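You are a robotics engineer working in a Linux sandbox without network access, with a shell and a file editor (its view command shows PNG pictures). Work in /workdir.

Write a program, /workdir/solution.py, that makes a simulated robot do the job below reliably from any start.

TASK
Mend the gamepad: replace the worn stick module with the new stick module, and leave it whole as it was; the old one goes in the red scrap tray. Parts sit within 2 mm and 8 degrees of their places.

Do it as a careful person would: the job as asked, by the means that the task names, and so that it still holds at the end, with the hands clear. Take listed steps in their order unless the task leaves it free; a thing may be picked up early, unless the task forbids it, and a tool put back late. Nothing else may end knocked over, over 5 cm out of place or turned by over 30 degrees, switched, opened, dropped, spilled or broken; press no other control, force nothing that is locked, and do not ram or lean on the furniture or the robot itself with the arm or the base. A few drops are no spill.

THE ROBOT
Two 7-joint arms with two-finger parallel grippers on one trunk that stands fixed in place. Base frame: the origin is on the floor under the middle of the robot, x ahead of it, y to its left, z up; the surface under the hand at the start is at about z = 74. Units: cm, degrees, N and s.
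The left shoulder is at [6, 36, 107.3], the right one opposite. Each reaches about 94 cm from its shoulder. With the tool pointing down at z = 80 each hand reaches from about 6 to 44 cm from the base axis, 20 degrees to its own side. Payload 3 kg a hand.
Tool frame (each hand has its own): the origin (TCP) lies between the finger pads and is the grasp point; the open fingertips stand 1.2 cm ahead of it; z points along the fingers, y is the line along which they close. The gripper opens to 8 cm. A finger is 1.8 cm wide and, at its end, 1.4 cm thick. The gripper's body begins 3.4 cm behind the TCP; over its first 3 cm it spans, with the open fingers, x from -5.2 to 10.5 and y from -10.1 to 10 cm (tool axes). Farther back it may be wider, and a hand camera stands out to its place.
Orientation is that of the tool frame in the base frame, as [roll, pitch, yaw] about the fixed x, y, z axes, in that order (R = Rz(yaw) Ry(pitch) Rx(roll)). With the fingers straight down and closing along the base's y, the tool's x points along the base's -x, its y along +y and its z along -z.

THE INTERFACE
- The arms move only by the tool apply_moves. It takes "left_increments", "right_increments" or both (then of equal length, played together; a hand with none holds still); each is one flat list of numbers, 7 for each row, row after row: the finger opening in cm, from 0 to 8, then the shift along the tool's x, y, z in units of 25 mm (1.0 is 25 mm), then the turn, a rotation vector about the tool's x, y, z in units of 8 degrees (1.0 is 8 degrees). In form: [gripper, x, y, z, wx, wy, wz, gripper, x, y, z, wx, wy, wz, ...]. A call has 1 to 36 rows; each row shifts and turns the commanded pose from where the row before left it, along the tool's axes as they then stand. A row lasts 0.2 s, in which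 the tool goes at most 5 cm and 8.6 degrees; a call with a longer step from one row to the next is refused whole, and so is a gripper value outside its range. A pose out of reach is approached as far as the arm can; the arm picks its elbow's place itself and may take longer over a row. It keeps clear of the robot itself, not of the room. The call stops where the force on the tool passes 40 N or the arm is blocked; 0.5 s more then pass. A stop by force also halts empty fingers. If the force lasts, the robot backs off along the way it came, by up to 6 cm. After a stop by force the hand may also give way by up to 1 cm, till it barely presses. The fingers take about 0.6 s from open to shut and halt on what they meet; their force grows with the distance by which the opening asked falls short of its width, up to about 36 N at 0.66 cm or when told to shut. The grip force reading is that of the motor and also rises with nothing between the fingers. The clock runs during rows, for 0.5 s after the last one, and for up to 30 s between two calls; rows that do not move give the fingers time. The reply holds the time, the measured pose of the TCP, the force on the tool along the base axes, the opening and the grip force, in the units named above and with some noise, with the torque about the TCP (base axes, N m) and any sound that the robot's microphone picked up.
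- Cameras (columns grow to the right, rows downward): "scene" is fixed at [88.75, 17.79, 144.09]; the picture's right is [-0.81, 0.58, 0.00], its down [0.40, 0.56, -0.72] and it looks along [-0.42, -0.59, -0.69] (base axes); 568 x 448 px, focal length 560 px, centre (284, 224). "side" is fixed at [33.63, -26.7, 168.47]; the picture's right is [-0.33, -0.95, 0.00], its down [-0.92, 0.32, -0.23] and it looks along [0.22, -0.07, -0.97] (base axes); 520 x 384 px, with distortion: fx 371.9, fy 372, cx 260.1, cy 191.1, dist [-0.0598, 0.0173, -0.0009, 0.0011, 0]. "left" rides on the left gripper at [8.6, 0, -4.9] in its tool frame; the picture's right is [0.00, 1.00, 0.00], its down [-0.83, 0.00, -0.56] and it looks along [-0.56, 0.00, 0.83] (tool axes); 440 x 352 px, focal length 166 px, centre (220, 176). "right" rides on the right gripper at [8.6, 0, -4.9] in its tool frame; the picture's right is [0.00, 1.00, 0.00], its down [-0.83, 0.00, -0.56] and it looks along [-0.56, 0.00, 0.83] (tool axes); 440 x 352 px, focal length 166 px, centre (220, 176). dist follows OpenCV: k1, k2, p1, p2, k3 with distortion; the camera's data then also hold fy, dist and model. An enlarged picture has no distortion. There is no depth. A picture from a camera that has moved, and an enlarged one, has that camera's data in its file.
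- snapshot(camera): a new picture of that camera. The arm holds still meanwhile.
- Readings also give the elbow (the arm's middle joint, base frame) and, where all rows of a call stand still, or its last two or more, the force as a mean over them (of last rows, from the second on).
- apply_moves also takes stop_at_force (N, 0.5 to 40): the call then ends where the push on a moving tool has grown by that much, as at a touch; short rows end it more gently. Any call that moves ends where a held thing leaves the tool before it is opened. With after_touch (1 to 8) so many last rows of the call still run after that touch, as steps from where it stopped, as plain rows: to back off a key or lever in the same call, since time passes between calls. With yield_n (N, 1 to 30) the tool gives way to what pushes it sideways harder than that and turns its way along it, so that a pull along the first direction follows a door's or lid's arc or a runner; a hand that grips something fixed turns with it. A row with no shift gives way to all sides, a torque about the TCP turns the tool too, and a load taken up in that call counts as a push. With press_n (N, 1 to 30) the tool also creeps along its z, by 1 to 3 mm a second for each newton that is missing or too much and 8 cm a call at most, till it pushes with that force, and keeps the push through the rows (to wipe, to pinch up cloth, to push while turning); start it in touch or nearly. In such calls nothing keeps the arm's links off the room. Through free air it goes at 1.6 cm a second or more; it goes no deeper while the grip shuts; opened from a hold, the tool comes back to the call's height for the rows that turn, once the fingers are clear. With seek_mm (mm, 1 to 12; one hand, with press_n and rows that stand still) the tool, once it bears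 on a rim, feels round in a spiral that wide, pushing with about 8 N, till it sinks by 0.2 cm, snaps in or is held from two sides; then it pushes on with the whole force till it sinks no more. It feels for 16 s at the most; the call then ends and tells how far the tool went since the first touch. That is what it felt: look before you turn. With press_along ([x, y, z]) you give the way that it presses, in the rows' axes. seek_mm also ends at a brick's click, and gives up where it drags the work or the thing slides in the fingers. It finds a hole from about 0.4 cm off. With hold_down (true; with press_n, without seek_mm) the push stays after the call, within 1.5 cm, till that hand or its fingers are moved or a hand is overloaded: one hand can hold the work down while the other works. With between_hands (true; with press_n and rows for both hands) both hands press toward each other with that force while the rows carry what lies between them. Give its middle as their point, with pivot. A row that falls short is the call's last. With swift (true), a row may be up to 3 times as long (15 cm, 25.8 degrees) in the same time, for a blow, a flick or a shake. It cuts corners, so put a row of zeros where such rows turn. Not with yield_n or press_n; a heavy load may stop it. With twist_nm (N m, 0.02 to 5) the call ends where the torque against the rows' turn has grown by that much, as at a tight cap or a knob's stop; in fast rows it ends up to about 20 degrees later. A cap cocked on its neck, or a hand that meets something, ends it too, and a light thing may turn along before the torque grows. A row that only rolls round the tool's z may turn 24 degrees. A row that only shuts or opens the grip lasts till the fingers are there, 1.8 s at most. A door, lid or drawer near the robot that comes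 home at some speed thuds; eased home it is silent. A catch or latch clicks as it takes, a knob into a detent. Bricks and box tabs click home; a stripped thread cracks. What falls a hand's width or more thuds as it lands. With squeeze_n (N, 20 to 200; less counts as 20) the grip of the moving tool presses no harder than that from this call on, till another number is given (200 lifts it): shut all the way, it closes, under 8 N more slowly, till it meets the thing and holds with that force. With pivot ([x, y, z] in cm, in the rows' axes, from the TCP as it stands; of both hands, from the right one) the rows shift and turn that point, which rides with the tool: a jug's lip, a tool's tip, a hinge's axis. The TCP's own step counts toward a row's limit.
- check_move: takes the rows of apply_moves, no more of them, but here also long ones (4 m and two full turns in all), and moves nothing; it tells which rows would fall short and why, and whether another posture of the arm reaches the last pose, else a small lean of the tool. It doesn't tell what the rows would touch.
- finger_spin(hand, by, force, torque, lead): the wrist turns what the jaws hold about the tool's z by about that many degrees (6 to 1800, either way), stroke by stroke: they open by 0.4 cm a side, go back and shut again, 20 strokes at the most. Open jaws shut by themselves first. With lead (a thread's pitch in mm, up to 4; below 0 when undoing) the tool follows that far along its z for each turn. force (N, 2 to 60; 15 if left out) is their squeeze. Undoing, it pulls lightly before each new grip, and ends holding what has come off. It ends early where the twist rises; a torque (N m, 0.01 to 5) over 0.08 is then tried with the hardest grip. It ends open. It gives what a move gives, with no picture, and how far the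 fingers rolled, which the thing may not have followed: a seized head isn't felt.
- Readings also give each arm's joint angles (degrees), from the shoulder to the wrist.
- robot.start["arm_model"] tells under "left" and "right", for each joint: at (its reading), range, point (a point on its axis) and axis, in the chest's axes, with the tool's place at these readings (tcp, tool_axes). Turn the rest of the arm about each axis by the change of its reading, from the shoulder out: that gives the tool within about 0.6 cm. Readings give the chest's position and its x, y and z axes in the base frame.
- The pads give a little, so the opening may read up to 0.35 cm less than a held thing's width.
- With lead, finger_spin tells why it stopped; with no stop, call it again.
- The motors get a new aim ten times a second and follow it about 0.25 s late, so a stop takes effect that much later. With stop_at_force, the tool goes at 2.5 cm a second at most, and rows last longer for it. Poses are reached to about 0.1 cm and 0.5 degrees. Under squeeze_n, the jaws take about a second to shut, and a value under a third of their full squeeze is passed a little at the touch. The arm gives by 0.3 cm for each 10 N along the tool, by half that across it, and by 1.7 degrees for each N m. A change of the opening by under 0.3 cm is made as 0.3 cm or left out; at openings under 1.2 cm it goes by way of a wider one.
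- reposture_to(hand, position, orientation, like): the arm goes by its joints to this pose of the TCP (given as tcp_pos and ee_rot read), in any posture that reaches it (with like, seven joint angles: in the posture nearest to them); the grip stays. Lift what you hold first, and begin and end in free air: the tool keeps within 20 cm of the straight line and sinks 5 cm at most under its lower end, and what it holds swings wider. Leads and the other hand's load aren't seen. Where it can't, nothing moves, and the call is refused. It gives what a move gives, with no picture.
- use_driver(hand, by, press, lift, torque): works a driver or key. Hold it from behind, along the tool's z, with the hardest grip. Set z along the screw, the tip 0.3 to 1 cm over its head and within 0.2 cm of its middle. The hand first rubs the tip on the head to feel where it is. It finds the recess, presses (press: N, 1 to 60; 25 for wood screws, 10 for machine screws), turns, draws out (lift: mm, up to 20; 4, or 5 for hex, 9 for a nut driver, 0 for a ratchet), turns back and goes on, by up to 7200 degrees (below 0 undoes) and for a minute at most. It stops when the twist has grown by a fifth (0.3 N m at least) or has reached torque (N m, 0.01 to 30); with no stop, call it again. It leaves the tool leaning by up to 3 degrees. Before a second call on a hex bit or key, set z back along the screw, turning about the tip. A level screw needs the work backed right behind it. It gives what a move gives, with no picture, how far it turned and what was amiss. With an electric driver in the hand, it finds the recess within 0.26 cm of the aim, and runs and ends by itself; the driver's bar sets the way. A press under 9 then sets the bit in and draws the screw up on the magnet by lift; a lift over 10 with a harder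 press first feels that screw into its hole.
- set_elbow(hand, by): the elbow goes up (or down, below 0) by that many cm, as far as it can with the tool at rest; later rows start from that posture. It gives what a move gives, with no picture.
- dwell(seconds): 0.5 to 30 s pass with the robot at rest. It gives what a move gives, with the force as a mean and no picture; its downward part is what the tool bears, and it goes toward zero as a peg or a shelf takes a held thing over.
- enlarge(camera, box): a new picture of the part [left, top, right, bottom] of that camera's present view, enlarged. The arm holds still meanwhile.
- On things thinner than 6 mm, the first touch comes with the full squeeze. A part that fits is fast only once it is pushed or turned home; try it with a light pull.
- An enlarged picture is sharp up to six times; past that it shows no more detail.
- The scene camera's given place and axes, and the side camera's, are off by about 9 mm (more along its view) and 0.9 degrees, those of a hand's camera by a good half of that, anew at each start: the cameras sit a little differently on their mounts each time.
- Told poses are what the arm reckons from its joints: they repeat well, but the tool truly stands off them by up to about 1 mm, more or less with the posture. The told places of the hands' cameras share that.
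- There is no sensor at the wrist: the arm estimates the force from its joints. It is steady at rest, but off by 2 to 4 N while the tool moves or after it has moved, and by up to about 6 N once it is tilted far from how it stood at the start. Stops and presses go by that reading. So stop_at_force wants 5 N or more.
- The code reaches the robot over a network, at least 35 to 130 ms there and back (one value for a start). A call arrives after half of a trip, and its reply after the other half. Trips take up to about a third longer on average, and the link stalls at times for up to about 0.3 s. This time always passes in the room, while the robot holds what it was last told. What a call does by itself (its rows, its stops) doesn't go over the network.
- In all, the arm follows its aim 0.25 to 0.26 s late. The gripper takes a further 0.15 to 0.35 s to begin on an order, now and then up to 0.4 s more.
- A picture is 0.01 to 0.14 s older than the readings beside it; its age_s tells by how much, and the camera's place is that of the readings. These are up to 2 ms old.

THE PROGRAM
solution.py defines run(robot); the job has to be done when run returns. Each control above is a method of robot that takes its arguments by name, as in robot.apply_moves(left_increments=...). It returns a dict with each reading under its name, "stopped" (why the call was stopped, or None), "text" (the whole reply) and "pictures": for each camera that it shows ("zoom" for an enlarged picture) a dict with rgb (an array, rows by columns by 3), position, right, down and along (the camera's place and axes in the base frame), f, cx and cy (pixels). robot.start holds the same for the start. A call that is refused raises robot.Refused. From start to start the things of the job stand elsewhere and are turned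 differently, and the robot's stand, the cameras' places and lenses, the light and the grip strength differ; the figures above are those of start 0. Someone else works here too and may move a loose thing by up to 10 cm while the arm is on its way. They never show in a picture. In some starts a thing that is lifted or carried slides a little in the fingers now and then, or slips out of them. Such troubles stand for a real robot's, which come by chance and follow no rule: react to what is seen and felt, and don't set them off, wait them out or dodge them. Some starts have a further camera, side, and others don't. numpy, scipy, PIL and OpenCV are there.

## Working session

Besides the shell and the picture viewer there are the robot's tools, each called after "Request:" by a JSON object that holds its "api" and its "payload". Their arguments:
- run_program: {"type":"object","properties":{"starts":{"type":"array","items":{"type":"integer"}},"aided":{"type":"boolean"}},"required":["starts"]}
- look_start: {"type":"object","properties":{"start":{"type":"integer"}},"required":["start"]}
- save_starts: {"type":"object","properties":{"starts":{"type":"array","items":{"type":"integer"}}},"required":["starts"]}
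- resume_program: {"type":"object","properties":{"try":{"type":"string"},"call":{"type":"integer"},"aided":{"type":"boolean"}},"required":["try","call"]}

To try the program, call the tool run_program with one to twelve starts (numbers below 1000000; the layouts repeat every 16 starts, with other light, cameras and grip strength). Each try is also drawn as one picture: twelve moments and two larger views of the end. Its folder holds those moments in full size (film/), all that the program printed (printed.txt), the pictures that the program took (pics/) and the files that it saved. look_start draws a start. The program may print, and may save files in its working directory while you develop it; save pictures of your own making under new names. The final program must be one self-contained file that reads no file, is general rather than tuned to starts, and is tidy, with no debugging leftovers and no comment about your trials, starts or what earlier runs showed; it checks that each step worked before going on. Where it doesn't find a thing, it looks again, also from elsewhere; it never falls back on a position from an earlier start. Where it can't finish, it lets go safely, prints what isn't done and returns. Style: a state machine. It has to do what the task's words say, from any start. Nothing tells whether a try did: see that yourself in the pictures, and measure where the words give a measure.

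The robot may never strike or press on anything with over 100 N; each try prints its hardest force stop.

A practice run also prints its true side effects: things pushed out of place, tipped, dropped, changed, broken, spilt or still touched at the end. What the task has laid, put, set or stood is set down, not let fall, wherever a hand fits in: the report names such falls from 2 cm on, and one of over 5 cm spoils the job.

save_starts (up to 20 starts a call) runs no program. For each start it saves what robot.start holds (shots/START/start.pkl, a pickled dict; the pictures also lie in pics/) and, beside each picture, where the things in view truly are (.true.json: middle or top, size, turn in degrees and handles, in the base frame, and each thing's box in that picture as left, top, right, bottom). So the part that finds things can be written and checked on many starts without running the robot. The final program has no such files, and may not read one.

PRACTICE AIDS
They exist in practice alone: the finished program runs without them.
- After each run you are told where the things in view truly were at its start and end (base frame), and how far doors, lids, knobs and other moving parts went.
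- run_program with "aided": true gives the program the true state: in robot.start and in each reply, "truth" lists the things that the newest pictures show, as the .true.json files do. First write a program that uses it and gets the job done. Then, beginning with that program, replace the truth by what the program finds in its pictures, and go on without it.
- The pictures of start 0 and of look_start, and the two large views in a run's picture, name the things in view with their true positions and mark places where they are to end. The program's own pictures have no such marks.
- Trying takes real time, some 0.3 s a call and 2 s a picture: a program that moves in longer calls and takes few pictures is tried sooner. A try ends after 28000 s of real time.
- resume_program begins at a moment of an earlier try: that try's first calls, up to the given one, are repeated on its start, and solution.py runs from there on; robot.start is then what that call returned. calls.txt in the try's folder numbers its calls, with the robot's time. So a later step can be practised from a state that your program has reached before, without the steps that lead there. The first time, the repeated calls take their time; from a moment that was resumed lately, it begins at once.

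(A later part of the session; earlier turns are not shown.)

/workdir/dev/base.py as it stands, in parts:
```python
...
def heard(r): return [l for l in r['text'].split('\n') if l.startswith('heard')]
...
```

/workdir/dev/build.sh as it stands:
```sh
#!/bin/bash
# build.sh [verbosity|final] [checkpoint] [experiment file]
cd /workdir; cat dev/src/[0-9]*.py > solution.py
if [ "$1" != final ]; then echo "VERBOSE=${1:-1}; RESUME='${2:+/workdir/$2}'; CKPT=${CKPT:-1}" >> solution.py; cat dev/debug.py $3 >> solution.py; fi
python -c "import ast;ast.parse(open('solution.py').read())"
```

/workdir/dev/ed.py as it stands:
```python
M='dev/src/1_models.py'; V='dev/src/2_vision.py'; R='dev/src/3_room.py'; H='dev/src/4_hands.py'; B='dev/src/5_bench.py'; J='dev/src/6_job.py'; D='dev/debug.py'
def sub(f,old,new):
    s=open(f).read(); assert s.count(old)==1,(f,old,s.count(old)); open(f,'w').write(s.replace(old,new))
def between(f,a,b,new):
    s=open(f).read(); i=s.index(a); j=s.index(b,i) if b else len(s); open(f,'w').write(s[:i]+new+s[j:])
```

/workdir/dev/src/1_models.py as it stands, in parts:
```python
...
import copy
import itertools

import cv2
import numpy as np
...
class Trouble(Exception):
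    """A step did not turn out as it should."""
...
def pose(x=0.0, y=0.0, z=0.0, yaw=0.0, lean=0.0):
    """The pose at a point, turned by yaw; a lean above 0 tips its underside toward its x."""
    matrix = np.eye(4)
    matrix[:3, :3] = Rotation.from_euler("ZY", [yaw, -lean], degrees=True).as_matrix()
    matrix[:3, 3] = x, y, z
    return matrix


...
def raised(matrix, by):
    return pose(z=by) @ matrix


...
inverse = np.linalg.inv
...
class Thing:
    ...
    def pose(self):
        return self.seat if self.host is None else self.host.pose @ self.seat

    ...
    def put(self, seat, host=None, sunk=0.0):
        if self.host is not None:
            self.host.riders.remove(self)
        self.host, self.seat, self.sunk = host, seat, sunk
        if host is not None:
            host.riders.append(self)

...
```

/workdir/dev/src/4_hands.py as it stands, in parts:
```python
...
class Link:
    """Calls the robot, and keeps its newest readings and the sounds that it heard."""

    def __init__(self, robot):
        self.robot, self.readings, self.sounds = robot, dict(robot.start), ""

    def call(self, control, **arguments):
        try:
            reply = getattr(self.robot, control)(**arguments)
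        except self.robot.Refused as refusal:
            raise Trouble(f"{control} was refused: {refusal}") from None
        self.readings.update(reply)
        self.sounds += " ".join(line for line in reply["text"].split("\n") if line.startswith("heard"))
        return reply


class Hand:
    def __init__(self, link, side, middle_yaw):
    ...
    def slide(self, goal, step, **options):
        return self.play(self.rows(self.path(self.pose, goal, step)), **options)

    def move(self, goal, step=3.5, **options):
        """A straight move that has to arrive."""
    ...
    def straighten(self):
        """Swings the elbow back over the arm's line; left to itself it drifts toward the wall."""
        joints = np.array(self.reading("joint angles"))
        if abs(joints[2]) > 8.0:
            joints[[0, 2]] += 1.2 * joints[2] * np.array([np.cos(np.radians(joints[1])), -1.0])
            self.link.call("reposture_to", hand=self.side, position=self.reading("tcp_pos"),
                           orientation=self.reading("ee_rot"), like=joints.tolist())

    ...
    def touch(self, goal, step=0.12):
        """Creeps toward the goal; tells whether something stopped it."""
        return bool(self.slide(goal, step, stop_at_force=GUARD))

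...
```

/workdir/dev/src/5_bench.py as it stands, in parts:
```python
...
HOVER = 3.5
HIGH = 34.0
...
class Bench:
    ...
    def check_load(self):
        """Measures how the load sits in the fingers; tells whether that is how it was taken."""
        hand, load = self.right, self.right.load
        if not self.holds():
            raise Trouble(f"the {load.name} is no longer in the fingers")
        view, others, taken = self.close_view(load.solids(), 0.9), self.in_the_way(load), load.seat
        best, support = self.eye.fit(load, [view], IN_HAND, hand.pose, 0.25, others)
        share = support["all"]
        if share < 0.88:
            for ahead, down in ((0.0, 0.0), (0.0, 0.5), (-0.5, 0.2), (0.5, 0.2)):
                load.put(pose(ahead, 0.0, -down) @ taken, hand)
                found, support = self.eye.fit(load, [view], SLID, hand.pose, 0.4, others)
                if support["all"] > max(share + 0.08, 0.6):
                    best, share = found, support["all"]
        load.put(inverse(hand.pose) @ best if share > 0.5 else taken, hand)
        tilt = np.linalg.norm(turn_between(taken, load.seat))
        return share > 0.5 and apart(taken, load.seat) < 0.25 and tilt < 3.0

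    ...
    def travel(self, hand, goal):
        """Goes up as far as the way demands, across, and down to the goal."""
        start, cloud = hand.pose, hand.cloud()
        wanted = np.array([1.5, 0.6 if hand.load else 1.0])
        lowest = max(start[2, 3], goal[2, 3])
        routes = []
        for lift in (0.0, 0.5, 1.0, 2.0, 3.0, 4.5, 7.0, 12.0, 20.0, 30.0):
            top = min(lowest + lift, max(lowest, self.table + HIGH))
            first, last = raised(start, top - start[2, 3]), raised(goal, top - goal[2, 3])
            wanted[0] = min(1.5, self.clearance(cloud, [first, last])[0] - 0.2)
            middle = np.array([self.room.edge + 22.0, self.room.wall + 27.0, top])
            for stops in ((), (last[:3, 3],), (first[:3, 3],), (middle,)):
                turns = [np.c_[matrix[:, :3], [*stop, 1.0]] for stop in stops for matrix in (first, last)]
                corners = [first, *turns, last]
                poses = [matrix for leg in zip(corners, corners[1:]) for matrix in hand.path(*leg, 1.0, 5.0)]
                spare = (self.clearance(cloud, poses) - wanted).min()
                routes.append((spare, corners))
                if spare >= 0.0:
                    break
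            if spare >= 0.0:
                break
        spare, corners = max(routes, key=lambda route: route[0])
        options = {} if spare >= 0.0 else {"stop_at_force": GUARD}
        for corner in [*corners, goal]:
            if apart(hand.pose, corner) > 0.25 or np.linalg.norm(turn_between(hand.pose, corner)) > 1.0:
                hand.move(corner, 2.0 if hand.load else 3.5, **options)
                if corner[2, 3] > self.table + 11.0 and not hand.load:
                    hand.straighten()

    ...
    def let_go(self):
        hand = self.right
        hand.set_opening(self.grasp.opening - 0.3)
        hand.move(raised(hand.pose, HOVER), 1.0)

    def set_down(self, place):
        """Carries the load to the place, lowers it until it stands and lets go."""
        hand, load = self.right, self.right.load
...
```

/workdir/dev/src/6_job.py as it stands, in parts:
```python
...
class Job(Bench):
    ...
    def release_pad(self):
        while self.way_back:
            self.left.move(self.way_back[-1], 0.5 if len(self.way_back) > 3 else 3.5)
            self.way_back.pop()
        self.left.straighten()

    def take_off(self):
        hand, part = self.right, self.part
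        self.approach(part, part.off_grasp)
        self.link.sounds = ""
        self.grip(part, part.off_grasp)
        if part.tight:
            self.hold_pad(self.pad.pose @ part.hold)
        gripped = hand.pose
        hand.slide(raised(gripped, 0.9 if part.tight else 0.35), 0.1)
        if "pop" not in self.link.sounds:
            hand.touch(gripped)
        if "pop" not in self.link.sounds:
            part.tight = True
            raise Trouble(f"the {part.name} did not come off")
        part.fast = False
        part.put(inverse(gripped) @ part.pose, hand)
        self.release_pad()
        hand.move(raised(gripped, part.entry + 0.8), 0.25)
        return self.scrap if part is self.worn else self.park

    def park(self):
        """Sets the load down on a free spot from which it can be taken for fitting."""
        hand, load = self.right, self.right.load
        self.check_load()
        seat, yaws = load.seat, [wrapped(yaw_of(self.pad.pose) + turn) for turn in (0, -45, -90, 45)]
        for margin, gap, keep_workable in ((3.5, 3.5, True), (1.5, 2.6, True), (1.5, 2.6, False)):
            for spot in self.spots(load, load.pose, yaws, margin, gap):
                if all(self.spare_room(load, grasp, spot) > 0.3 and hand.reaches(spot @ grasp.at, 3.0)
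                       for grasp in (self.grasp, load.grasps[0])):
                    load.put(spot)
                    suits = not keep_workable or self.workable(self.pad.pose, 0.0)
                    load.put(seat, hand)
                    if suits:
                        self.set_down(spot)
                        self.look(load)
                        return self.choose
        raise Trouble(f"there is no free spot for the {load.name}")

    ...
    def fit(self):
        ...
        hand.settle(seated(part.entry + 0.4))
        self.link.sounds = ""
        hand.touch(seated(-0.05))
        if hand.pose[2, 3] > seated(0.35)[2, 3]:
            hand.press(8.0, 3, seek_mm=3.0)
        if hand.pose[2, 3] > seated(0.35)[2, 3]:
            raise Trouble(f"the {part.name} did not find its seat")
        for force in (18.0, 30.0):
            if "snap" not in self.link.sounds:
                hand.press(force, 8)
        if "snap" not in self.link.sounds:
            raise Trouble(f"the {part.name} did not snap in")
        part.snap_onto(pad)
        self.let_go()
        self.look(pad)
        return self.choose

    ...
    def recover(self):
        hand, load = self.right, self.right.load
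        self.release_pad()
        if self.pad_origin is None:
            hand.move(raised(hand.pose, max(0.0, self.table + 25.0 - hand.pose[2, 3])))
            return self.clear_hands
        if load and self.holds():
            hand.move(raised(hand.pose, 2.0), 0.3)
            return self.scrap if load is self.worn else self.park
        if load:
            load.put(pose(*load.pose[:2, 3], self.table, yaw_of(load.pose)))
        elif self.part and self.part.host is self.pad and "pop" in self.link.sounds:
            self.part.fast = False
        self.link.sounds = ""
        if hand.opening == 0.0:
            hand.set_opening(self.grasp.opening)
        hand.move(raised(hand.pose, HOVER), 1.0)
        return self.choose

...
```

```bash
cd /workdir; python - <<'E'
exec(open('dev/ed.py').read())
sub(H,'''    """Calls the robot, and keeps its newest readings and the sounds that it heard."""''','''    """Calls the robot, and keeps its newest readings and the last pop or snap that it heard."""''')
sub(H,"self.robot, self.readings, self.sounds = robot, dict(robot.start), \"\"","self.robot, self.readings, self.sound = robot, dict(robot.start), None")
sub(H,'''        self.sounds += " ".join(line for line in reply["text"].split("\\n") if line.startswith("heard"))
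''','''        for line in reply["text"].split("\\n"):
            if line.startswith("heard"):
                self.sound = [self.sound, *re.findall("pop|snap", line)][-1]
''')
sub(M,"import itertools\n","import itertools\nimport re\n")
s=open(J).read()
s=s.replace('self.link.sounds = ""','self.link.sound = None').replace('"pop" not in self.link.sounds','self.link.sound != "pop"').replace('"snap" not in self.link.sounds','self.link.sound != "snap"').replace('"pop" in self.link.sounds','self.link.sound == "pop"')
open(J,'w').write(s)
between(J,'        hand.slide(raised(gripped, 0.9 if','    def park(','''        hand.slide(raised(gripped, 0.9 if part.tight else 0.4), 0.1)
        if self.link.sound == "pop":
            hand.move(raised(gripped, 1.0), 0.2)
        if self.link.sound != "pop":
            hand.touch(gripped)
            part.tight = True
            raise Trouble(f"the {part.name} did not come off")
        part.fast = False
        part.put(inverse(gripped) @ part.pose, hand)
        self.release_pad()
        hand.move(raised(gripped, part.entry + 0.8), 0.25)
        return self.scrap if part is self.worn else self.park

''')
sub(J,'''        hand.move(raised(hand.pose, HOVER), 1.0)
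        return self.choose

    def give_up''','''        if hand.pose[2, 3] < self.table + 8.0:
            hand.move(raised(hand.pose, HOVER), 1.0)
        hand.straighten()
        return self.choose

    def give_up''')
between(B,'        lowest = max(start','            wanted[0] =','''        lower, upper = sorted([start[2, 3], goal[2, 3]])
        routes = []
        for lift in (0.0, 0.5, 1.0, 2.0, 3.0, 4.5, 7.0, 12.0, 20.0, 30.0):
            top = min(min(upper, lower + 9.0) + lift, self.table + HIGH)
            first, last = (raised(end, max(0.0, top - end[2, 3])) for end in (start, goal))
''')
sub(B,"if share < 0.88:","if share < 0.85:")
E
CKPT=1 dev/build.sh 1
```

```text
(no output)
```

Request:
{"api": "run_program", "payload": {"starts": [6,7,8,9,10,11,12,13,14,15], "aided": true}}

```text
start 6: the program ran to its end; ended at 677 s after 439 calls; force stops 0; side effects: none; picture: runs/039_start6/film.png
truly, at the start (base frame, cm): gamepad shell middle [50.8, -35.6, 75.9], turned -84.0 degrees; stick module middle [47.8, -9.2, 76.0], turned -75.0 degrees; faceplate middle [52.8, -35.4, 76.8], turned -84.0 degrees; thumb cap middle [51.7, -33.6, 78.1], turned -84.0 degrees; thumb cap middle [52.1, -37.3, 78.1], turned -84.0 degrees; direction disc middle [52.9, -30.5, 77.7], turned -84.0 degrees; red scrap tray top [53.4, -19.7, 74.4], turned -55.0 degrees; pink parts holder middle [47.8, -9.2, 74.5], turned -75.0 degrees; wiring chart middle [79.4, 21.5, 92.8], turned -90.0 degrees; blue plug middle [47.4, 2.6, 74.6], turned -90.0 degrees; gamepad leaflet middle [80.4, -24.6, 87.3], turned -83.0 degrees; red scrap tray middle [53.4, -19.7, 75.0], turned 125.0 degrees; blue plug middle [47.4, 7.4, 74.6], turned -90.0 degrees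; orange plug middle [47.4, 13.6, 74.5], turned -90.0 degrees; orange plug middle [47.4, 18.4, 74.5], turned -90.0 degrees; blue lead middle [36.2, 5.0, 74.3]
truly, at the end (base frame, cm): gamepad shell middle [50.5, -35.1, 75.9], turned -83.0 degrees; stick module middle [51.4, -33.1, 76.8], turned -83.0 degrees; faceplate middle [52.5, -34.9, 76.8], turned -83.0 degrees; thumb cap middle [51.4, -33.1, 78.1], turned -83.0 degrees; thumb cap middle [51.9, -36.9, 78.1], turned -83.0 degrees; direction disc middle [52.6, -30.0, 77.7], turned -84.0 degrees; worn stick module middle [53.3, -19.6, 75.8], turned -83.0 degrees; red scrap tray top [53.4, -19.7, 74.4], turned -55.0 degrees; pink parts holder middle [47.7, -9.2, 74.5], turned -74.0 degrees; red scrap tray middle [53.4, -19.7, 75.0], turned 125.0 degrees; green lead middle [36.2, 27.0, 74.3]; blue plug middle [47.4, 2.6, 74.6], turned -90.0 degrees; orange lead middle [36.2, 16.0, 74.3]; green plug middle [47.7, 29.4, 74.6], turned -90.0 degrees; green plug middle [47.7, 24.6, 74.6], turned -90.0 degrees; blue plug middle [47.4, 7.4, 74.6], turned -90.0 degrees
#376 take_up: the right cap has been moved
end; elbow gap 15; cpu 29

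start 7: the program ran to its end; ended at 732 s after 474 calls; force stops 0; side effects: none; picture: runs/039_start7/film.png
truly, at the start (base frame, cm): gamepad shell middle [60.2, -38.6, 75.9], turned -46.0 degrees; stick module middle [66.5, -18.1, 76.0], turned -96.0 degrees; faceplate middle [61.7, -37.2, 76.8], turned -46.0 degrees; thumb cap middle [59.7, -36.4, 78.1], turned -46.0 degrees; thumb cap middle [62.3, -39.2, 78.1], turned -46.0 degrees; direction disc middle [58.8, -33.3, 77.7], turned -46.0 degrees; red scrap tray top [57.4, -15.4, 74.4], turned 92.0 degrees; blue lead middle [46.2, -5.0, 74.3]; blue plug middle [57.5, -7.4, 74.6], turned -90.0 degrees; blue plug middle [57.4, -2.6, 74.6], turned -90.0 degrees; red scrap tray middle [57.4, -15.4, 75.0], turned -88.0 degrees; orange lead middle [46.2, 6.0, 74.3]; orange plug middle [57.4, 3.6, 74.5], turned -90.0 degrees; orange plug middle [57.4, 8.4, 74.5], turned -90.0 degrees; pink parts holder middle [66.5, -18.1, 74.5], turned -96.0 degrees; green plug middle [57.7, 14.6, 74.6], turned -90.0 degrees
truly, at the end (base frame, cm): gamepad shell middle [60.8, -39.0, 75.9], turned -49.0 degrees; stick module middle [60.4, -36.9, 76.8], turned -48.0 degrees; faceplate middle [62.3, -37.7, 76.8], turned -49.0 degrees; thumb cap middle [60.4, -36.9, 78.1], turned -49.0 degrees; thumb cap middle [62.9, -39.8, 78.1], turned -49.0 degrees; direction disc middle [59.6, -33.7, 77.7], turned -49.0 degrees; worn stick module middle [57.4, -15.2, 75.8], turned -154.0 degrees; red scrap tray top [57.4, -15.4, 74.4], turned 92.0 degrees; red scrap tray middle [57.4, -15.4, 75.0], turned -88.0 degrees; pink parts holder middle [66.5, -18.1, 74.5], turned -96.0 degrees; lens brush middle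 [47.0, 39.0, 78.4], turned -90.0 degrees; blue plug middle [57.5, -7.4, 74.6], turned -90.0 degrees; small spray bottle middle [54.0, 39.5, 79.3], turned -90.0 degrees; blue plug middle [57.4, -2.6, 74.6], turned -90.0 degrees; green lead middle [46.2, 17.0, 74.3]; gamepad leaflet middle [87.6, -38.3, 87.3], turned -97.0 degrees
#67 take_off: the right cap did not come off
end; elbow gap 23; cpu 33

start 8: the program ran to its end; ended at 596 s after 380 calls; force stops 0; side effects: none; picture: runs/039_start8/film.png
truly, at the start (base frame, cm): gamepad shell middle [60.9, -33.0, 75.9], turned -85.0 degrees; stick module middle [66.6, -17.9, 76.0], turned -88.0 degrees; faceplate middle [62.9, -32.8, 76.8], turned -85.0 degrees; thumb cap middle [61.8, -31.0, 78.1], turned -85.0 degrees; thumb cap middle [62.1, -34.8, 78.1], turned -85.0 degrees; direction disc middle [63.1, -28.0, 77.7], turned -85.0 degrees; red scrap tray top [60.0, -9.5, 74.4], turned 90.0 degrees; blue lead middle [51.2, 5.0, 74.3]; blue plug middle [62.4, 2.6, 74.6], turned -90.0 degrees; red scrap tray middle [60.0, -9.5, 75.0], turned -90.0 degrees; blue plug middle [62.4, 7.4, 74.6], turned -90.0 degrees; orange plug middle [62.4, 13.6, 74.5], turned -90.0 degrees; orange lead middle [51.2, 16.0, 74.3]; orange plug middle [62.4, 18.4, 74.5], turned -90.0 degrees; pink parts holder middle [66.6, -17.9, 74.5], turned -88.0 degrees; green plug middle [62.7, 24.6, 74.6], turned -90.0 degrees
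truly, at the end (base frame, cm): gamepad shell middle [60.5, -32.8, 75.9], turned -87.0 degrees; stick module middle [61.5, -30.8, 76.8], turned -87.0 degrees; faceplate middle [62.5, -32.6, 76.8], turned -87.0 degrees; thumb cap middle [61.5, -30.8, 78.1], turned -87.0 degrees; thumb cap middle [61.7, -34.6, 78.1], turned -88.0 degrees; direction disc middle [62.8, -27.8, 77.7], turned -86.0 degrees; worn stick module middle [59.9, -9.3, 75.8], turned -117.0 degrees; red scrap tray top [60.0, -9.5, 74.4], turned 90.0 degrees; red scrap tray middle [60.0, -9.5, 75.0], turned -90.0 degrees; pink parts holder middle [66.6, -17.9, 74.5], turned -88.0 degrees; blue plug middle [62.4, 2.6, 74.6], turned -90.0 degrees; gamepad leaflet middle [87.2, -30.0, 87.3], turned -87.0 degrees; blue plug middle [62.4, 7.4, 74.6], turned -90.0 degrees; green lead middle [51.2, 27.0, 74.3]; blue lead middle [51.2, 5.0, 74.3]; orange lead middle [51.2, 16.0, 74.3]
#341 take_up: the right cap has been moved
end; elbow gap 16; cpu 26

start 9: the program ran to its end; ended at 728 s after 473 calls; force stops 0; side effects: none; picture: runs/039_start9/film.png
truly, at the start (base frame, cm): gamepad shell middle [53.7, -44.4, 75.9], turned -80.0 degrees; stick module middle [63.0, -28.7, 76.0], turned -98.0 degrees; faceplate middle [55.6, -44.0, 76.8], turned -80.0 degrees; thumb cap middle [54.4, -42.3, 78.1], turned -80.0 degrees; thumb cap middle [55.1, -46.0, 78.1], turned -80.0 degrees; direction disc middle [55.4, -39.2, 77.7], turned -80.0 degrees; red scrap tray top [48.2, -21.3, 74.4], turned -87.0 degrees; blue plug middle [47.5, -7.4, 74.6], turned -90.0 degrees; blue plug middle [47.4, -2.6, 74.6], turned -90.0 degrees; orange plug middle [47.4, 3.6, 74.5], turned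 -90.0 degrees; blue lead middle [36.2, -5.0, 74.3]; orange plug middle [47.4, 8.4, 74.5], turned -90.0 degrees; red scrap tray middle [48.2, -21.3, 75.0], turned 93.0 degrees; orange lead middle [36.2, 6.0, 74.3]; green plug middle [47.7, 14.6, 74.6], turned -90.0 degrees; wiring chart middle [79.4, 11.5, 92.8], turned -90.0 degrees
truly, at the end (base frame, cm): gamepad shell middle [44.3, -37.1, 75.9], turned -108.0 degrees; stick module middle [45.9, -35.6, 76.8], turned -107.0 degrees; stick module middle [44.8, -39.2, 76.8], turned -108.0 degrees; faceplate middle [31.1, 4.2, 75.0], turned -107.0 degrees; thumb cap middle [56.6, -35.6, 74.9], turned -108.0 degrees; thumb cap middle [54.0, -44.0, 74.9], turned -109.0 degrees; direction disc middle [58.9, -41.0, 74.4], turned -153.0 degrees; worn stick module middle [48.1, -21.3, 75.8], turned -108.0 degrees; red scrap tray top [48.2, -21.3, 74.4], turned -87.0 degrees; orange lead middle [36.2, 6.0, 74.3]; blue lead middle [36.2, -5.0, 74.3]; green lead middle [36.2, 17.0, 74.3]; orange plug middle [47.5, 3.6, 74.5], turned -90.0 degrees; orange plug middle [47.5, 8.4, 74.5], turned -90.0 degrees; blue plug middle [47.4, -2.6, 74.6], turned -90.0 degrees; green plug middle [47.7, 14.6, 74.6], turned -90.0 degrees
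#38 calibrate: the views of the pad do not agree
#248 park: the faceplate has been moved
#376 take_up: the right hand was stopped: stopped in row 7 (right hand): the force on the tool changed by as much as was asked; the commanded pose now lies on the ro
#397 take_up: the faceplate has been moved
#416 take_up: the faceplate has been moved
#435 take_up: the faceplate has been moved
#454 take_up: the faceplate has been moved
#473 take_up: the faceplate has been moved
#473 not done: the right cap is not on the pad
#473 not done: the left cap is not on the pad
#473 not done: the direction disc is not on the pad
#473 not done: the faceplate is not on the pad
end; elbow gap 23; cpu 60

start 10: the program ran to its end; ended at 726 s after 451 calls; force stops 0; side effects: none; picture: runs/039_start10/film.png
truly, at the start (base frame, cm): gamepad shell middle [69.0, -42.3, 75.9], turned -21.0 degrees; stick module middle [78.5, -17.3, 76.0], turned -90.0 degrees; faceplate middle [69.7, -40.5, 76.8], turned -21.0 degrees; thumb cap middle [67.6, -40.6, 78.1], turned -21.0 degrees; thumb cap middle [71.2, -42.0, 78.1], turned -21.0 degrees; direction disc middle [65.4, -38.2, 77.7], turned -21.0 degrees; red scrap tray top [65.0, -14.5, 74.4], turned 90.0 degrees; blue plug middle [67.4, -2.4, 74.6], turned -90.0 degrees; blue plug middle [67.4, 2.4, 74.6], turned -90.0 degrees; blue lead middle [56.2, 0.0, 74.3]; orange plug middle [67.4, 8.6, 74.5], turned -90.0 degrees; red scrap tray middle [65.0, -14.5, 75.0], turned -90.0 degrees; orange lead middle [56.2, 11.0, 74.3]; orange plug middle [67.4, 13.4, 74.5], turned -90.0 degrees; pink parts holder middle [78.5, -17.3, 74.5], turned -90.0 degrees; green plug middle [67.7, 19.6, 74.6], turned -90.0 degrees
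truly, at the end (base frame, cm): gamepad shell middle [69.4, -42.7, 75.9], turned -21.0 degrees; stick module middle [68.0, -41.0, 76.8], turned -21.0 degrees; faceplate middle [70.1, -40.8, 76.8], turned -21.0 degrees; thumb cap middle [68.0, -41.0, 78.1], turned -21.0 degrees; thumb cap middle [71.6, -42.3, 78.1], turned -21.0 degrees; direction disc middle [65.8, -38.5, 77.7], turned -21.0 degrees; worn stick module middle [65.0, -14.3, 75.8], turned -123.0 degrees; red scrap tray top [65.0, -14.5, 74.4], turned 90.0 degrees; red scrap tray middle [65.0, -14.5, 75.0], turned -90.0 degrees; pink parts holder middle [78.5, -17.3, 74.5], turned -90.0 degrees; blue plug middle [67.4, -2.4, 74.6], turned -90.0 degrees; blue plug middle [67.4, 2.4, 74.6], turned -90.0 degrees; blue lead middle [56.2, 0.0, 74.3]; orange plug middle [67.4, 8.6, 74.5], turned -90.0 degrees; green lead middle [56.2, 22.0, 74.3]; gamepad leaflet middle [101.8, -33.1, 87.3], turned -85.0 degrees
#37 calibrate: the views of the pad do not agree
end; elbow gap 16; cpu 35

start 11: the program ran to its end; ended at 458 s after 345 calls; force stops 0; side effects: none; picture: runs/039_start11/film.png
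truly, at the start (base frame, cm): gamepad shell middle [62.6, -32.9, 75.9], turned -39.0 degrees; stick module middle [65.4, -15.4, 76.0], turned -74.0 degrees; faceplate middle [63.9, -31.4, 76.8], turned -39.0 degrees; thumb cap middle [61.9, -30.8, 78.1], turned -39.0 degrees; thumb cap middle [64.8, -33.3, 78.1], turned -39.0 degrees; direction disc middle [60.6, -27.8, 77.7], turned -39.0 degrees; red scrap tray top [53.2, -14.4, 74.4], turned 83.0 degrees; blue lead middle [46.2, 5.0, 74.3]; blue plug middle [57.4, 2.6, 74.6], turned -90.0 degrees; blue plug middle [57.4, 7.4, 74.6], turned -90.0 degrees; orange plug middle [57.4, 13.6, 74.5], turned -90.0 degrees; orange lead middle [46.2, 16.0, 74.3]; red scrap tray middle [53.2, -14.4, 75.0], turned -97.0 degrees; orange plug middle [57.4, 18.4, 74.5], turned -90.0 degrees; green plug middle [57.7, 24.6, 74.6], turned -90.0 degrees; pink parts holder middle [65.4, -15.4, 74.5], turned -74.0 degrees
truly, at the end (base frame, cm): gamepad shell middle [52.8, -31.3, 75.9], turned -92.0 degrees; stick module middle [65.4, -15.4, 76.0], turned -74.0 degrees; stick module middle [53.9, -33.2, 76.8], turned -92.0 degrees; faceplate middle [41.3, -16.4, 74.6], turned -92.0 degrees; thumb cap middle [45.0, -30.9, 74.9], turned -92.0 degrees; thumb cap middle [64.5, -34.6, 74.9], turned -92.0 degrees; direction disc middle [64.6, -26.5, 74.4], turned -92.0 degrees; worn stick module middle [54.0, -29.4, 76.9], turned -92.0 degrees; red scrap tray top [53.2, -14.4, 74.4], turned 83.0 degrees; pink parts holder middle [65.4, -15.4, 74.5], turned -74.0 degrees; red scrap tray middle [53.2, -14.4, 75.0], turned -97.0 degrees; blue plug middle [57.4, 2.6, 74.6], turned -90.0 degrees; green lead middle [46.2, 27.0, 74.3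]; blue plug middle [57.4, 7.4, 74.6], turned -90.0 degrees; lens brush middle [47.0, 49.0, 78.4], turned -90.0 degrees; blue lead middle [46.2, 5.0, 74.3]
#229 scrap: the worn module is no longer in the fingers
#249 choose: the worn module is nowhere to be seen
#266 choose: the worn module is nowhere to be seen
#281 choose: the worn module is nowhere to be seen
#296 choose: the worn module is nowhere to be seen
#311 choose: the worn module is nowhere to be seen
#328 choose: the worn module is nowhere to be seen
#345 choose: the worn module is nowhere to be seen
#345 not done: the worn module is not in the tray
#345 not done: the new module is not on the pad
#345 not done: the right cap is not on the pad
#345 not done: the left cap is not on the pad
#345 not done: the direction disc is not on the pad
#345 not done: the faceplate is not on the pad
end; elbow gap 18; cpu 34

start 12: the program ran to its end; ended at 98 s after 55 calls; force stops 0; side effects: none; picture: runs/039_start12/film.png
truly, at the start (base frame, cm): gamepad shell middle [59.3, -24.1, 75.9], turned -97.0 degrees; stick module middle [48.1, -5.4, 76.0], turned -119.0 degrees; faceplate middle [61.3, -24.3, 76.8], turned -97.0 degrees; thumb cap middle [60.6, -22.3, 78.1], turned -97.0 degrees; thumb cap middle [60.2, -26.1, 78.1], turned -97.0 degrees; direction disc middle [62.4, -19.6, 77.7], turned -97.0 degrees; red scrap tray top [42.9, -28.2, 74.4], turned -121.0 degrees; blue plug middle [47.4, 2.6, 74.6], turned -90.0 degrees; pink parts holder middle [48.1, -5.4, 74.5], turned -119.0 degrees; blue plug middle [47.4, 7.4, 74.6], turned -90.0 degrees; wiring chart middle [79.4, 21.5, 92.8], turned -90.0 degrees; orange plug middle [47.4, 13.6, 74.5], turned -90.0 degrees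; orange plug middle [47.4, 18.4, 74.5], turned -90.0 degrees; red scrap tray middle [42.9, -28.2, 75.0], turned 59.0 degrees; blue lead middle [36.2, 5.0, 74.3]; green plug middle [47.7, 24.6, 74.6], turned -90.0 degrees
truly, at the end (base frame, cm): gamepad shell middle [59.3, -24.1, 75.9], turned -97.0 degrees; stick module middle [48.1, -5.4, 76.0], turned -119.0 degrees; faceplate middle [61.3, -24.3, 76.8], turned -97.0 degrees; thumb cap middle [60.6, -22.3, 78.1], turned -97.0 degrees; thumb cap middle [60.2, -26.1, 78.1], turned -97.0 degrees; direction disc middle [62.4, -19.6, 77.7], turned -97.0 degrees; red scrap tray top [42.9, -28.2, 74.4], turned -121.0 degrees; pink parts holder middle [48.1, -5.4, 74.5], turned -119.0 degrees; green lead middle [36.2, 27.0, 74.3]; blue plug middle [47.4, 2.6, 74.6], turned -90.0 degrees; orange lead middle [36.2, 16.0, 74.3]; red scrap tray middle [42.9, -28.2, 75.0], turned 59.0 degrees; green plug middle [47.7, 29.4, 74.6], turned -90.0 degrees; green plug middle [47.7, 24.6, 74.6], turned -90.0 degrees; blue plug middle [47.4, 7.4, 74.6], turned -90.0 degrees; orange plug middle [47.4, 18.4, 74.5], turned -90.0 degrees
#40 move_pad: there is no place where both hands get at the pad
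#43 move_pad: there is no place where both hands get at the pad
#45 move_pad: there is no place where both hands get at the pad
#47 move_pad: there is no place where both hands get at the pad
#49 move_pad: there is no place where both hands get at the pad
#51 move_pad: there is no place where both hands get at the pad
#53 move_pad: there is no place where both hands get at the pad
#55 move_pad: there is no place where both hands get at the pad
#55 not done: the worn module is not in the tray
#55 not done: the new module is not on the pad
end; elbow gap 16; cpu 38

start 13: the program ran to its end; ended at 595 s after 395 calls; force stops 0; side effects: none; picture: runs/039_start13/film.png
truly, at the start (base frame, cm): gamepad shell middle [42.2, -33.7, 75.9], turned -98.0 degrees; stick module middle [44.3, -15.0, 76.0], turned -115.0 degrees; faceplate middle [44.2, -34.0, 76.8], turned -98.0 degrees; thumb cap middle [43.6, -32.0, 78.1], turned -98.0 degrees; thumb cap middle [43.1, -35.8, 78.1], turned -98.0 degrees; direction disc middle [45.4, -29.3, 77.7], turned -98.0 degrees; red scrap tray top [57.4, -23.0, 74.4], turned 83.0 degrees; blue plug middle [47.4, 2.6, 74.6], turned -90.0 degrees; blue plug middle [47.4, 7.4, 74.6], turned -90.0 degrees; pink parts holder middle [44.3, -15.0, 74.5], turned -115.0 degrees; blue lead middle [36.2, 5.0, 74.3]; orange plug middle [47.4, 13.6, 74.5], turned -90.0 degrees; orange plug middle [47.4, 18.4, 74.5], turned -90.0 degrees; orange lead middle [36.2, 16.0, 74.3]; red scrap tray middle [57.4, -23.0, 75.0], turned -97.0 degrees; green plug middle [47.7, 24.6, 74.6], turned -90.0 degrees
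truly, at the end (base frame, cm): gamepad shell middle [42.7, -33.9, 75.9], turned -99.0 degrees; stick module middle [44.0, -32.2, 76.8], turned -98.0 degrees; faceplate middle [44.6, -34.2, 76.8], turned -99.0 degrees; thumb cap middle [44.0, -32.2, 78.1], turned -99.0 degrees; thumb cap middle [43.5, -36.0, 78.1], turned -99.0 degrees; direction disc middle [46.0, -29.6, 77.7], turned -99.0 degrees; worn stick module middle [57.3, -22.8, 75.8], turned -99.0 degrees; red scrap tray top [57.4, -23.0, 74.4], turned 83.0 degrees; pink parts holder middle [44.3, -15.0, 74.5], turned -115.0 degrees; green lead middle [36.2, 27.0, 74.3]; red scrap tray middle [57.4, -23.0, 75.0], turned -97.0 degrees; blue plug middle [47.4, 2.6, 74.6], turned -90.0 degrees; orange lead middle [36.2, 16.0, 74.3]; green plug middle [47.7, 29.4, 74.6], turned -90.0 degrees; green plug middle [47.7, 24.6, 74.6], turned -90.0 degrees; blue plug middle [47.4, 7.4, 74.6], turned -90.0 degrees
#263 take_up: the faceplate has been moved
end; elbow gap 12; cpu 29

start 14: the program ran to its end; ended at 554 s after 393 calls; force stops 0; side effects: none; picture: runs/039_start14/film.png
truly, at the start (base frame, cm): gamepad shell middle [72.4, -28.4, 75.9], turned -89.0 degrees; stick module middle [63.0, -12.0, 76.0], turned -93.0 degrees; faceplate middle [74.4, -28.4, 76.8], turned -89.0 degrees; thumb cap middle [73.4, -26.5, 78.1], turned -89.0 degrees; thumb cap middle [73.5, -30.3, 78.1], turned -89.0 degrees; direction disc middle [74.9, -23.6, 77.7], turned -89.0 degrees; red scrap tray top [56.4, -23.2, 74.4], turned 159.0 degrees; blue lead middle [46.2, 0.0, 74.3]; orange lead middle [46.2, 11.0, 74.3]; blue plug middle [57.4, 2.4, 74.6], turned -90.0 degrees; orange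 plug middle [57.4, 8.6, 74.5], turned -90.0 degrees; blue plug middle [57.4, -2.4, 74.6], turned -90.0 degrees; orange plug middle [57.4, 13.4, 74.5], turned -90.0 degrees; green lead middle [46.2, 22.0, 74.3]; green plug middle [57.7, 19.6, 74.6], turned -90.0 degrees; red scrap tray middle [56.4, -23.2, 75.0], turned -21.0 degrees
truly, at the end (base frame, cm): gamepad shell middle [52.8, -38.4, 75.9], turned -106.0 degrees; stick module middle [54.3, -36.9, 76.8], turned -105.0 degrees; stick module middle [53.3, -40.5, 76.8], turned -106.0 degrees; faceplate middle [76.1, -35.5, 74.6], turned -105.0 degrees; thumb cap middle [45.6, -36.7, 74.9], turned -105.0 degrees; thumb cap middle [62.6, -43.4, 74.9], turned -105.0 degrees; direction disc middle [65.7, -36.0, 74.4], turned -105.0 degrees; worn stick module middle [56.2, -23.2, 75.8], turned -107.0 degrees; red scrap tray top [56.4, -23.2, 74.4], turned 159.0 degrees; red scrap tray middle [56.4, -23.2, 75.0], turned -21.0 degrees; pink parts holder middle [63.0, -12.0, 74.5], turned -93.0 degrees; lens brush middle [47.0, 44.0, 78.4], turned -90.0 degrees; blue plug middle [57.4, -2.4, 74.6], turned -90.0 degrees; green lead middle [46.2, 22.0, 74.3]; blue plug middle [57.4, 2.4, 74.6], turned -90.0 degrees; small spray bottle middle [54.0, 44.5, 79.3], turned -90.0 degrees
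#249 scrap: the scrap tray has been moved
#261 scrap: the scrap tray has been moved
#273 scrap: the scrap tray has been moved
#287 scrap: the scrap tray is not where it was
#301 scrap: the scrap tray is not where it was
#313 scrap: the scrap tray has been moved
#388 take_up: the faceplate has been moved
#393 take_up: the hand has no room at the faceplate
#393 not done: the right cap is not on the pad
#393 not done: the left cap is not on the pad
#393 not done: the direction disc is not on the pad
#393 not done: the faceplate is not on the pad
end; elbow gap 19; cpu 34

start 15: the program ran to its end; ended at 734 s after 454 calls; force stops 0; side effects: none; picture: runs/039_start15/film.png
truly, at the start (base frame, cm): gamepad shell middle [51.7, -30.5, 75.9], turned -117.0 degrees; stick module middle [57.0, -14.7, 76.0], turned -91.0 degrees; faceplate middle [53.4, -31.4, 76.8], turned -117.0 degrees; thumb cap middle [53.5, -29.3, 78.1], turned -117.0 degrees; thumb cap middle [51.8, -32.7, 78.1], turned -117.0 degrees; direction disc middle [56.2, -27.5, 77.7], turned -117.0 degrees; red scrap tray top [45.0, -9.5, 74.4], turned 90.0 degrees; pink parts holder middle [57.0, -14.7, 74.5], turned -91.0 degrees; blue plug middle [47.4, 2.6, 74.6], turned -90.0 degrees; red scrap tray middle [45.0, -9.5, 75.0], turned -90.0 degrees; blue plug middle [47.4, 7.4, 74.6], turned -90.0 degrees; orange plug middle [47.4, 13.6, 74.5], turned -90.0 degrees; blue lead middle [36.2, 5.0, 74.3]; orange plug middle [47.4, 18.4, 74.5], turned -90.0 degrees; wiring chart middle [79.4, 21.5, 92.8], turned -90.0 degrees; orange lead middle [36.2, 16.0, 74.3]
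truly, at the end (base frame, cm): gamepad shell middle [51.6, -30.5, 75.9], turned -117.0 degrees; stick module middle [53.4, -29.3, 76.8], turned -117.0 degrees; faceplate middle [53.4, -31.4, 76.8], turned -117.0 degrees; thumb cap middle [53.4, -29.3, 78.1], turned -117.0 degrees; thumb cap middle [51.7, -32.7, 78.1], turned -117.0 degrees; direction disc middle [56.1, -27.4, 77.7], turned -118.0 degrees; worn stick module middle [44.9, -9.4, 75.8], turned -110.0 degrees; red scrap tray top [45.0, -9.5, 74.4], turned 90.0 degrees; red scrap tray middle [45.0, -9.5, 75.0], turned -90.0 degrees; pink parts holder middle [57.0, -14.7, 74.5], turned -91.0 degrees; green lead middle [36.2, 27.0, 74.3]; lens brush middle [37.0, 49.0, 78.4], turned -90.0 degrees; blue plug middle [47.4, 2.6, 74.6], turned -90.0 degrees; orange lead middle [36.2, 16.0, 74.3]; green plug middle [47.7, 29.4, 74.6], turned -90.0 degrees; green plug middle [47.7, 24.6, 74.6], turned -90.0 degrees
#228 scrap: the right hand was stopped: stopped in row 8 (right hand): the held thing left the tool; the commanded pose is now the measured one
end; elbow gap 16; cpu 31
```

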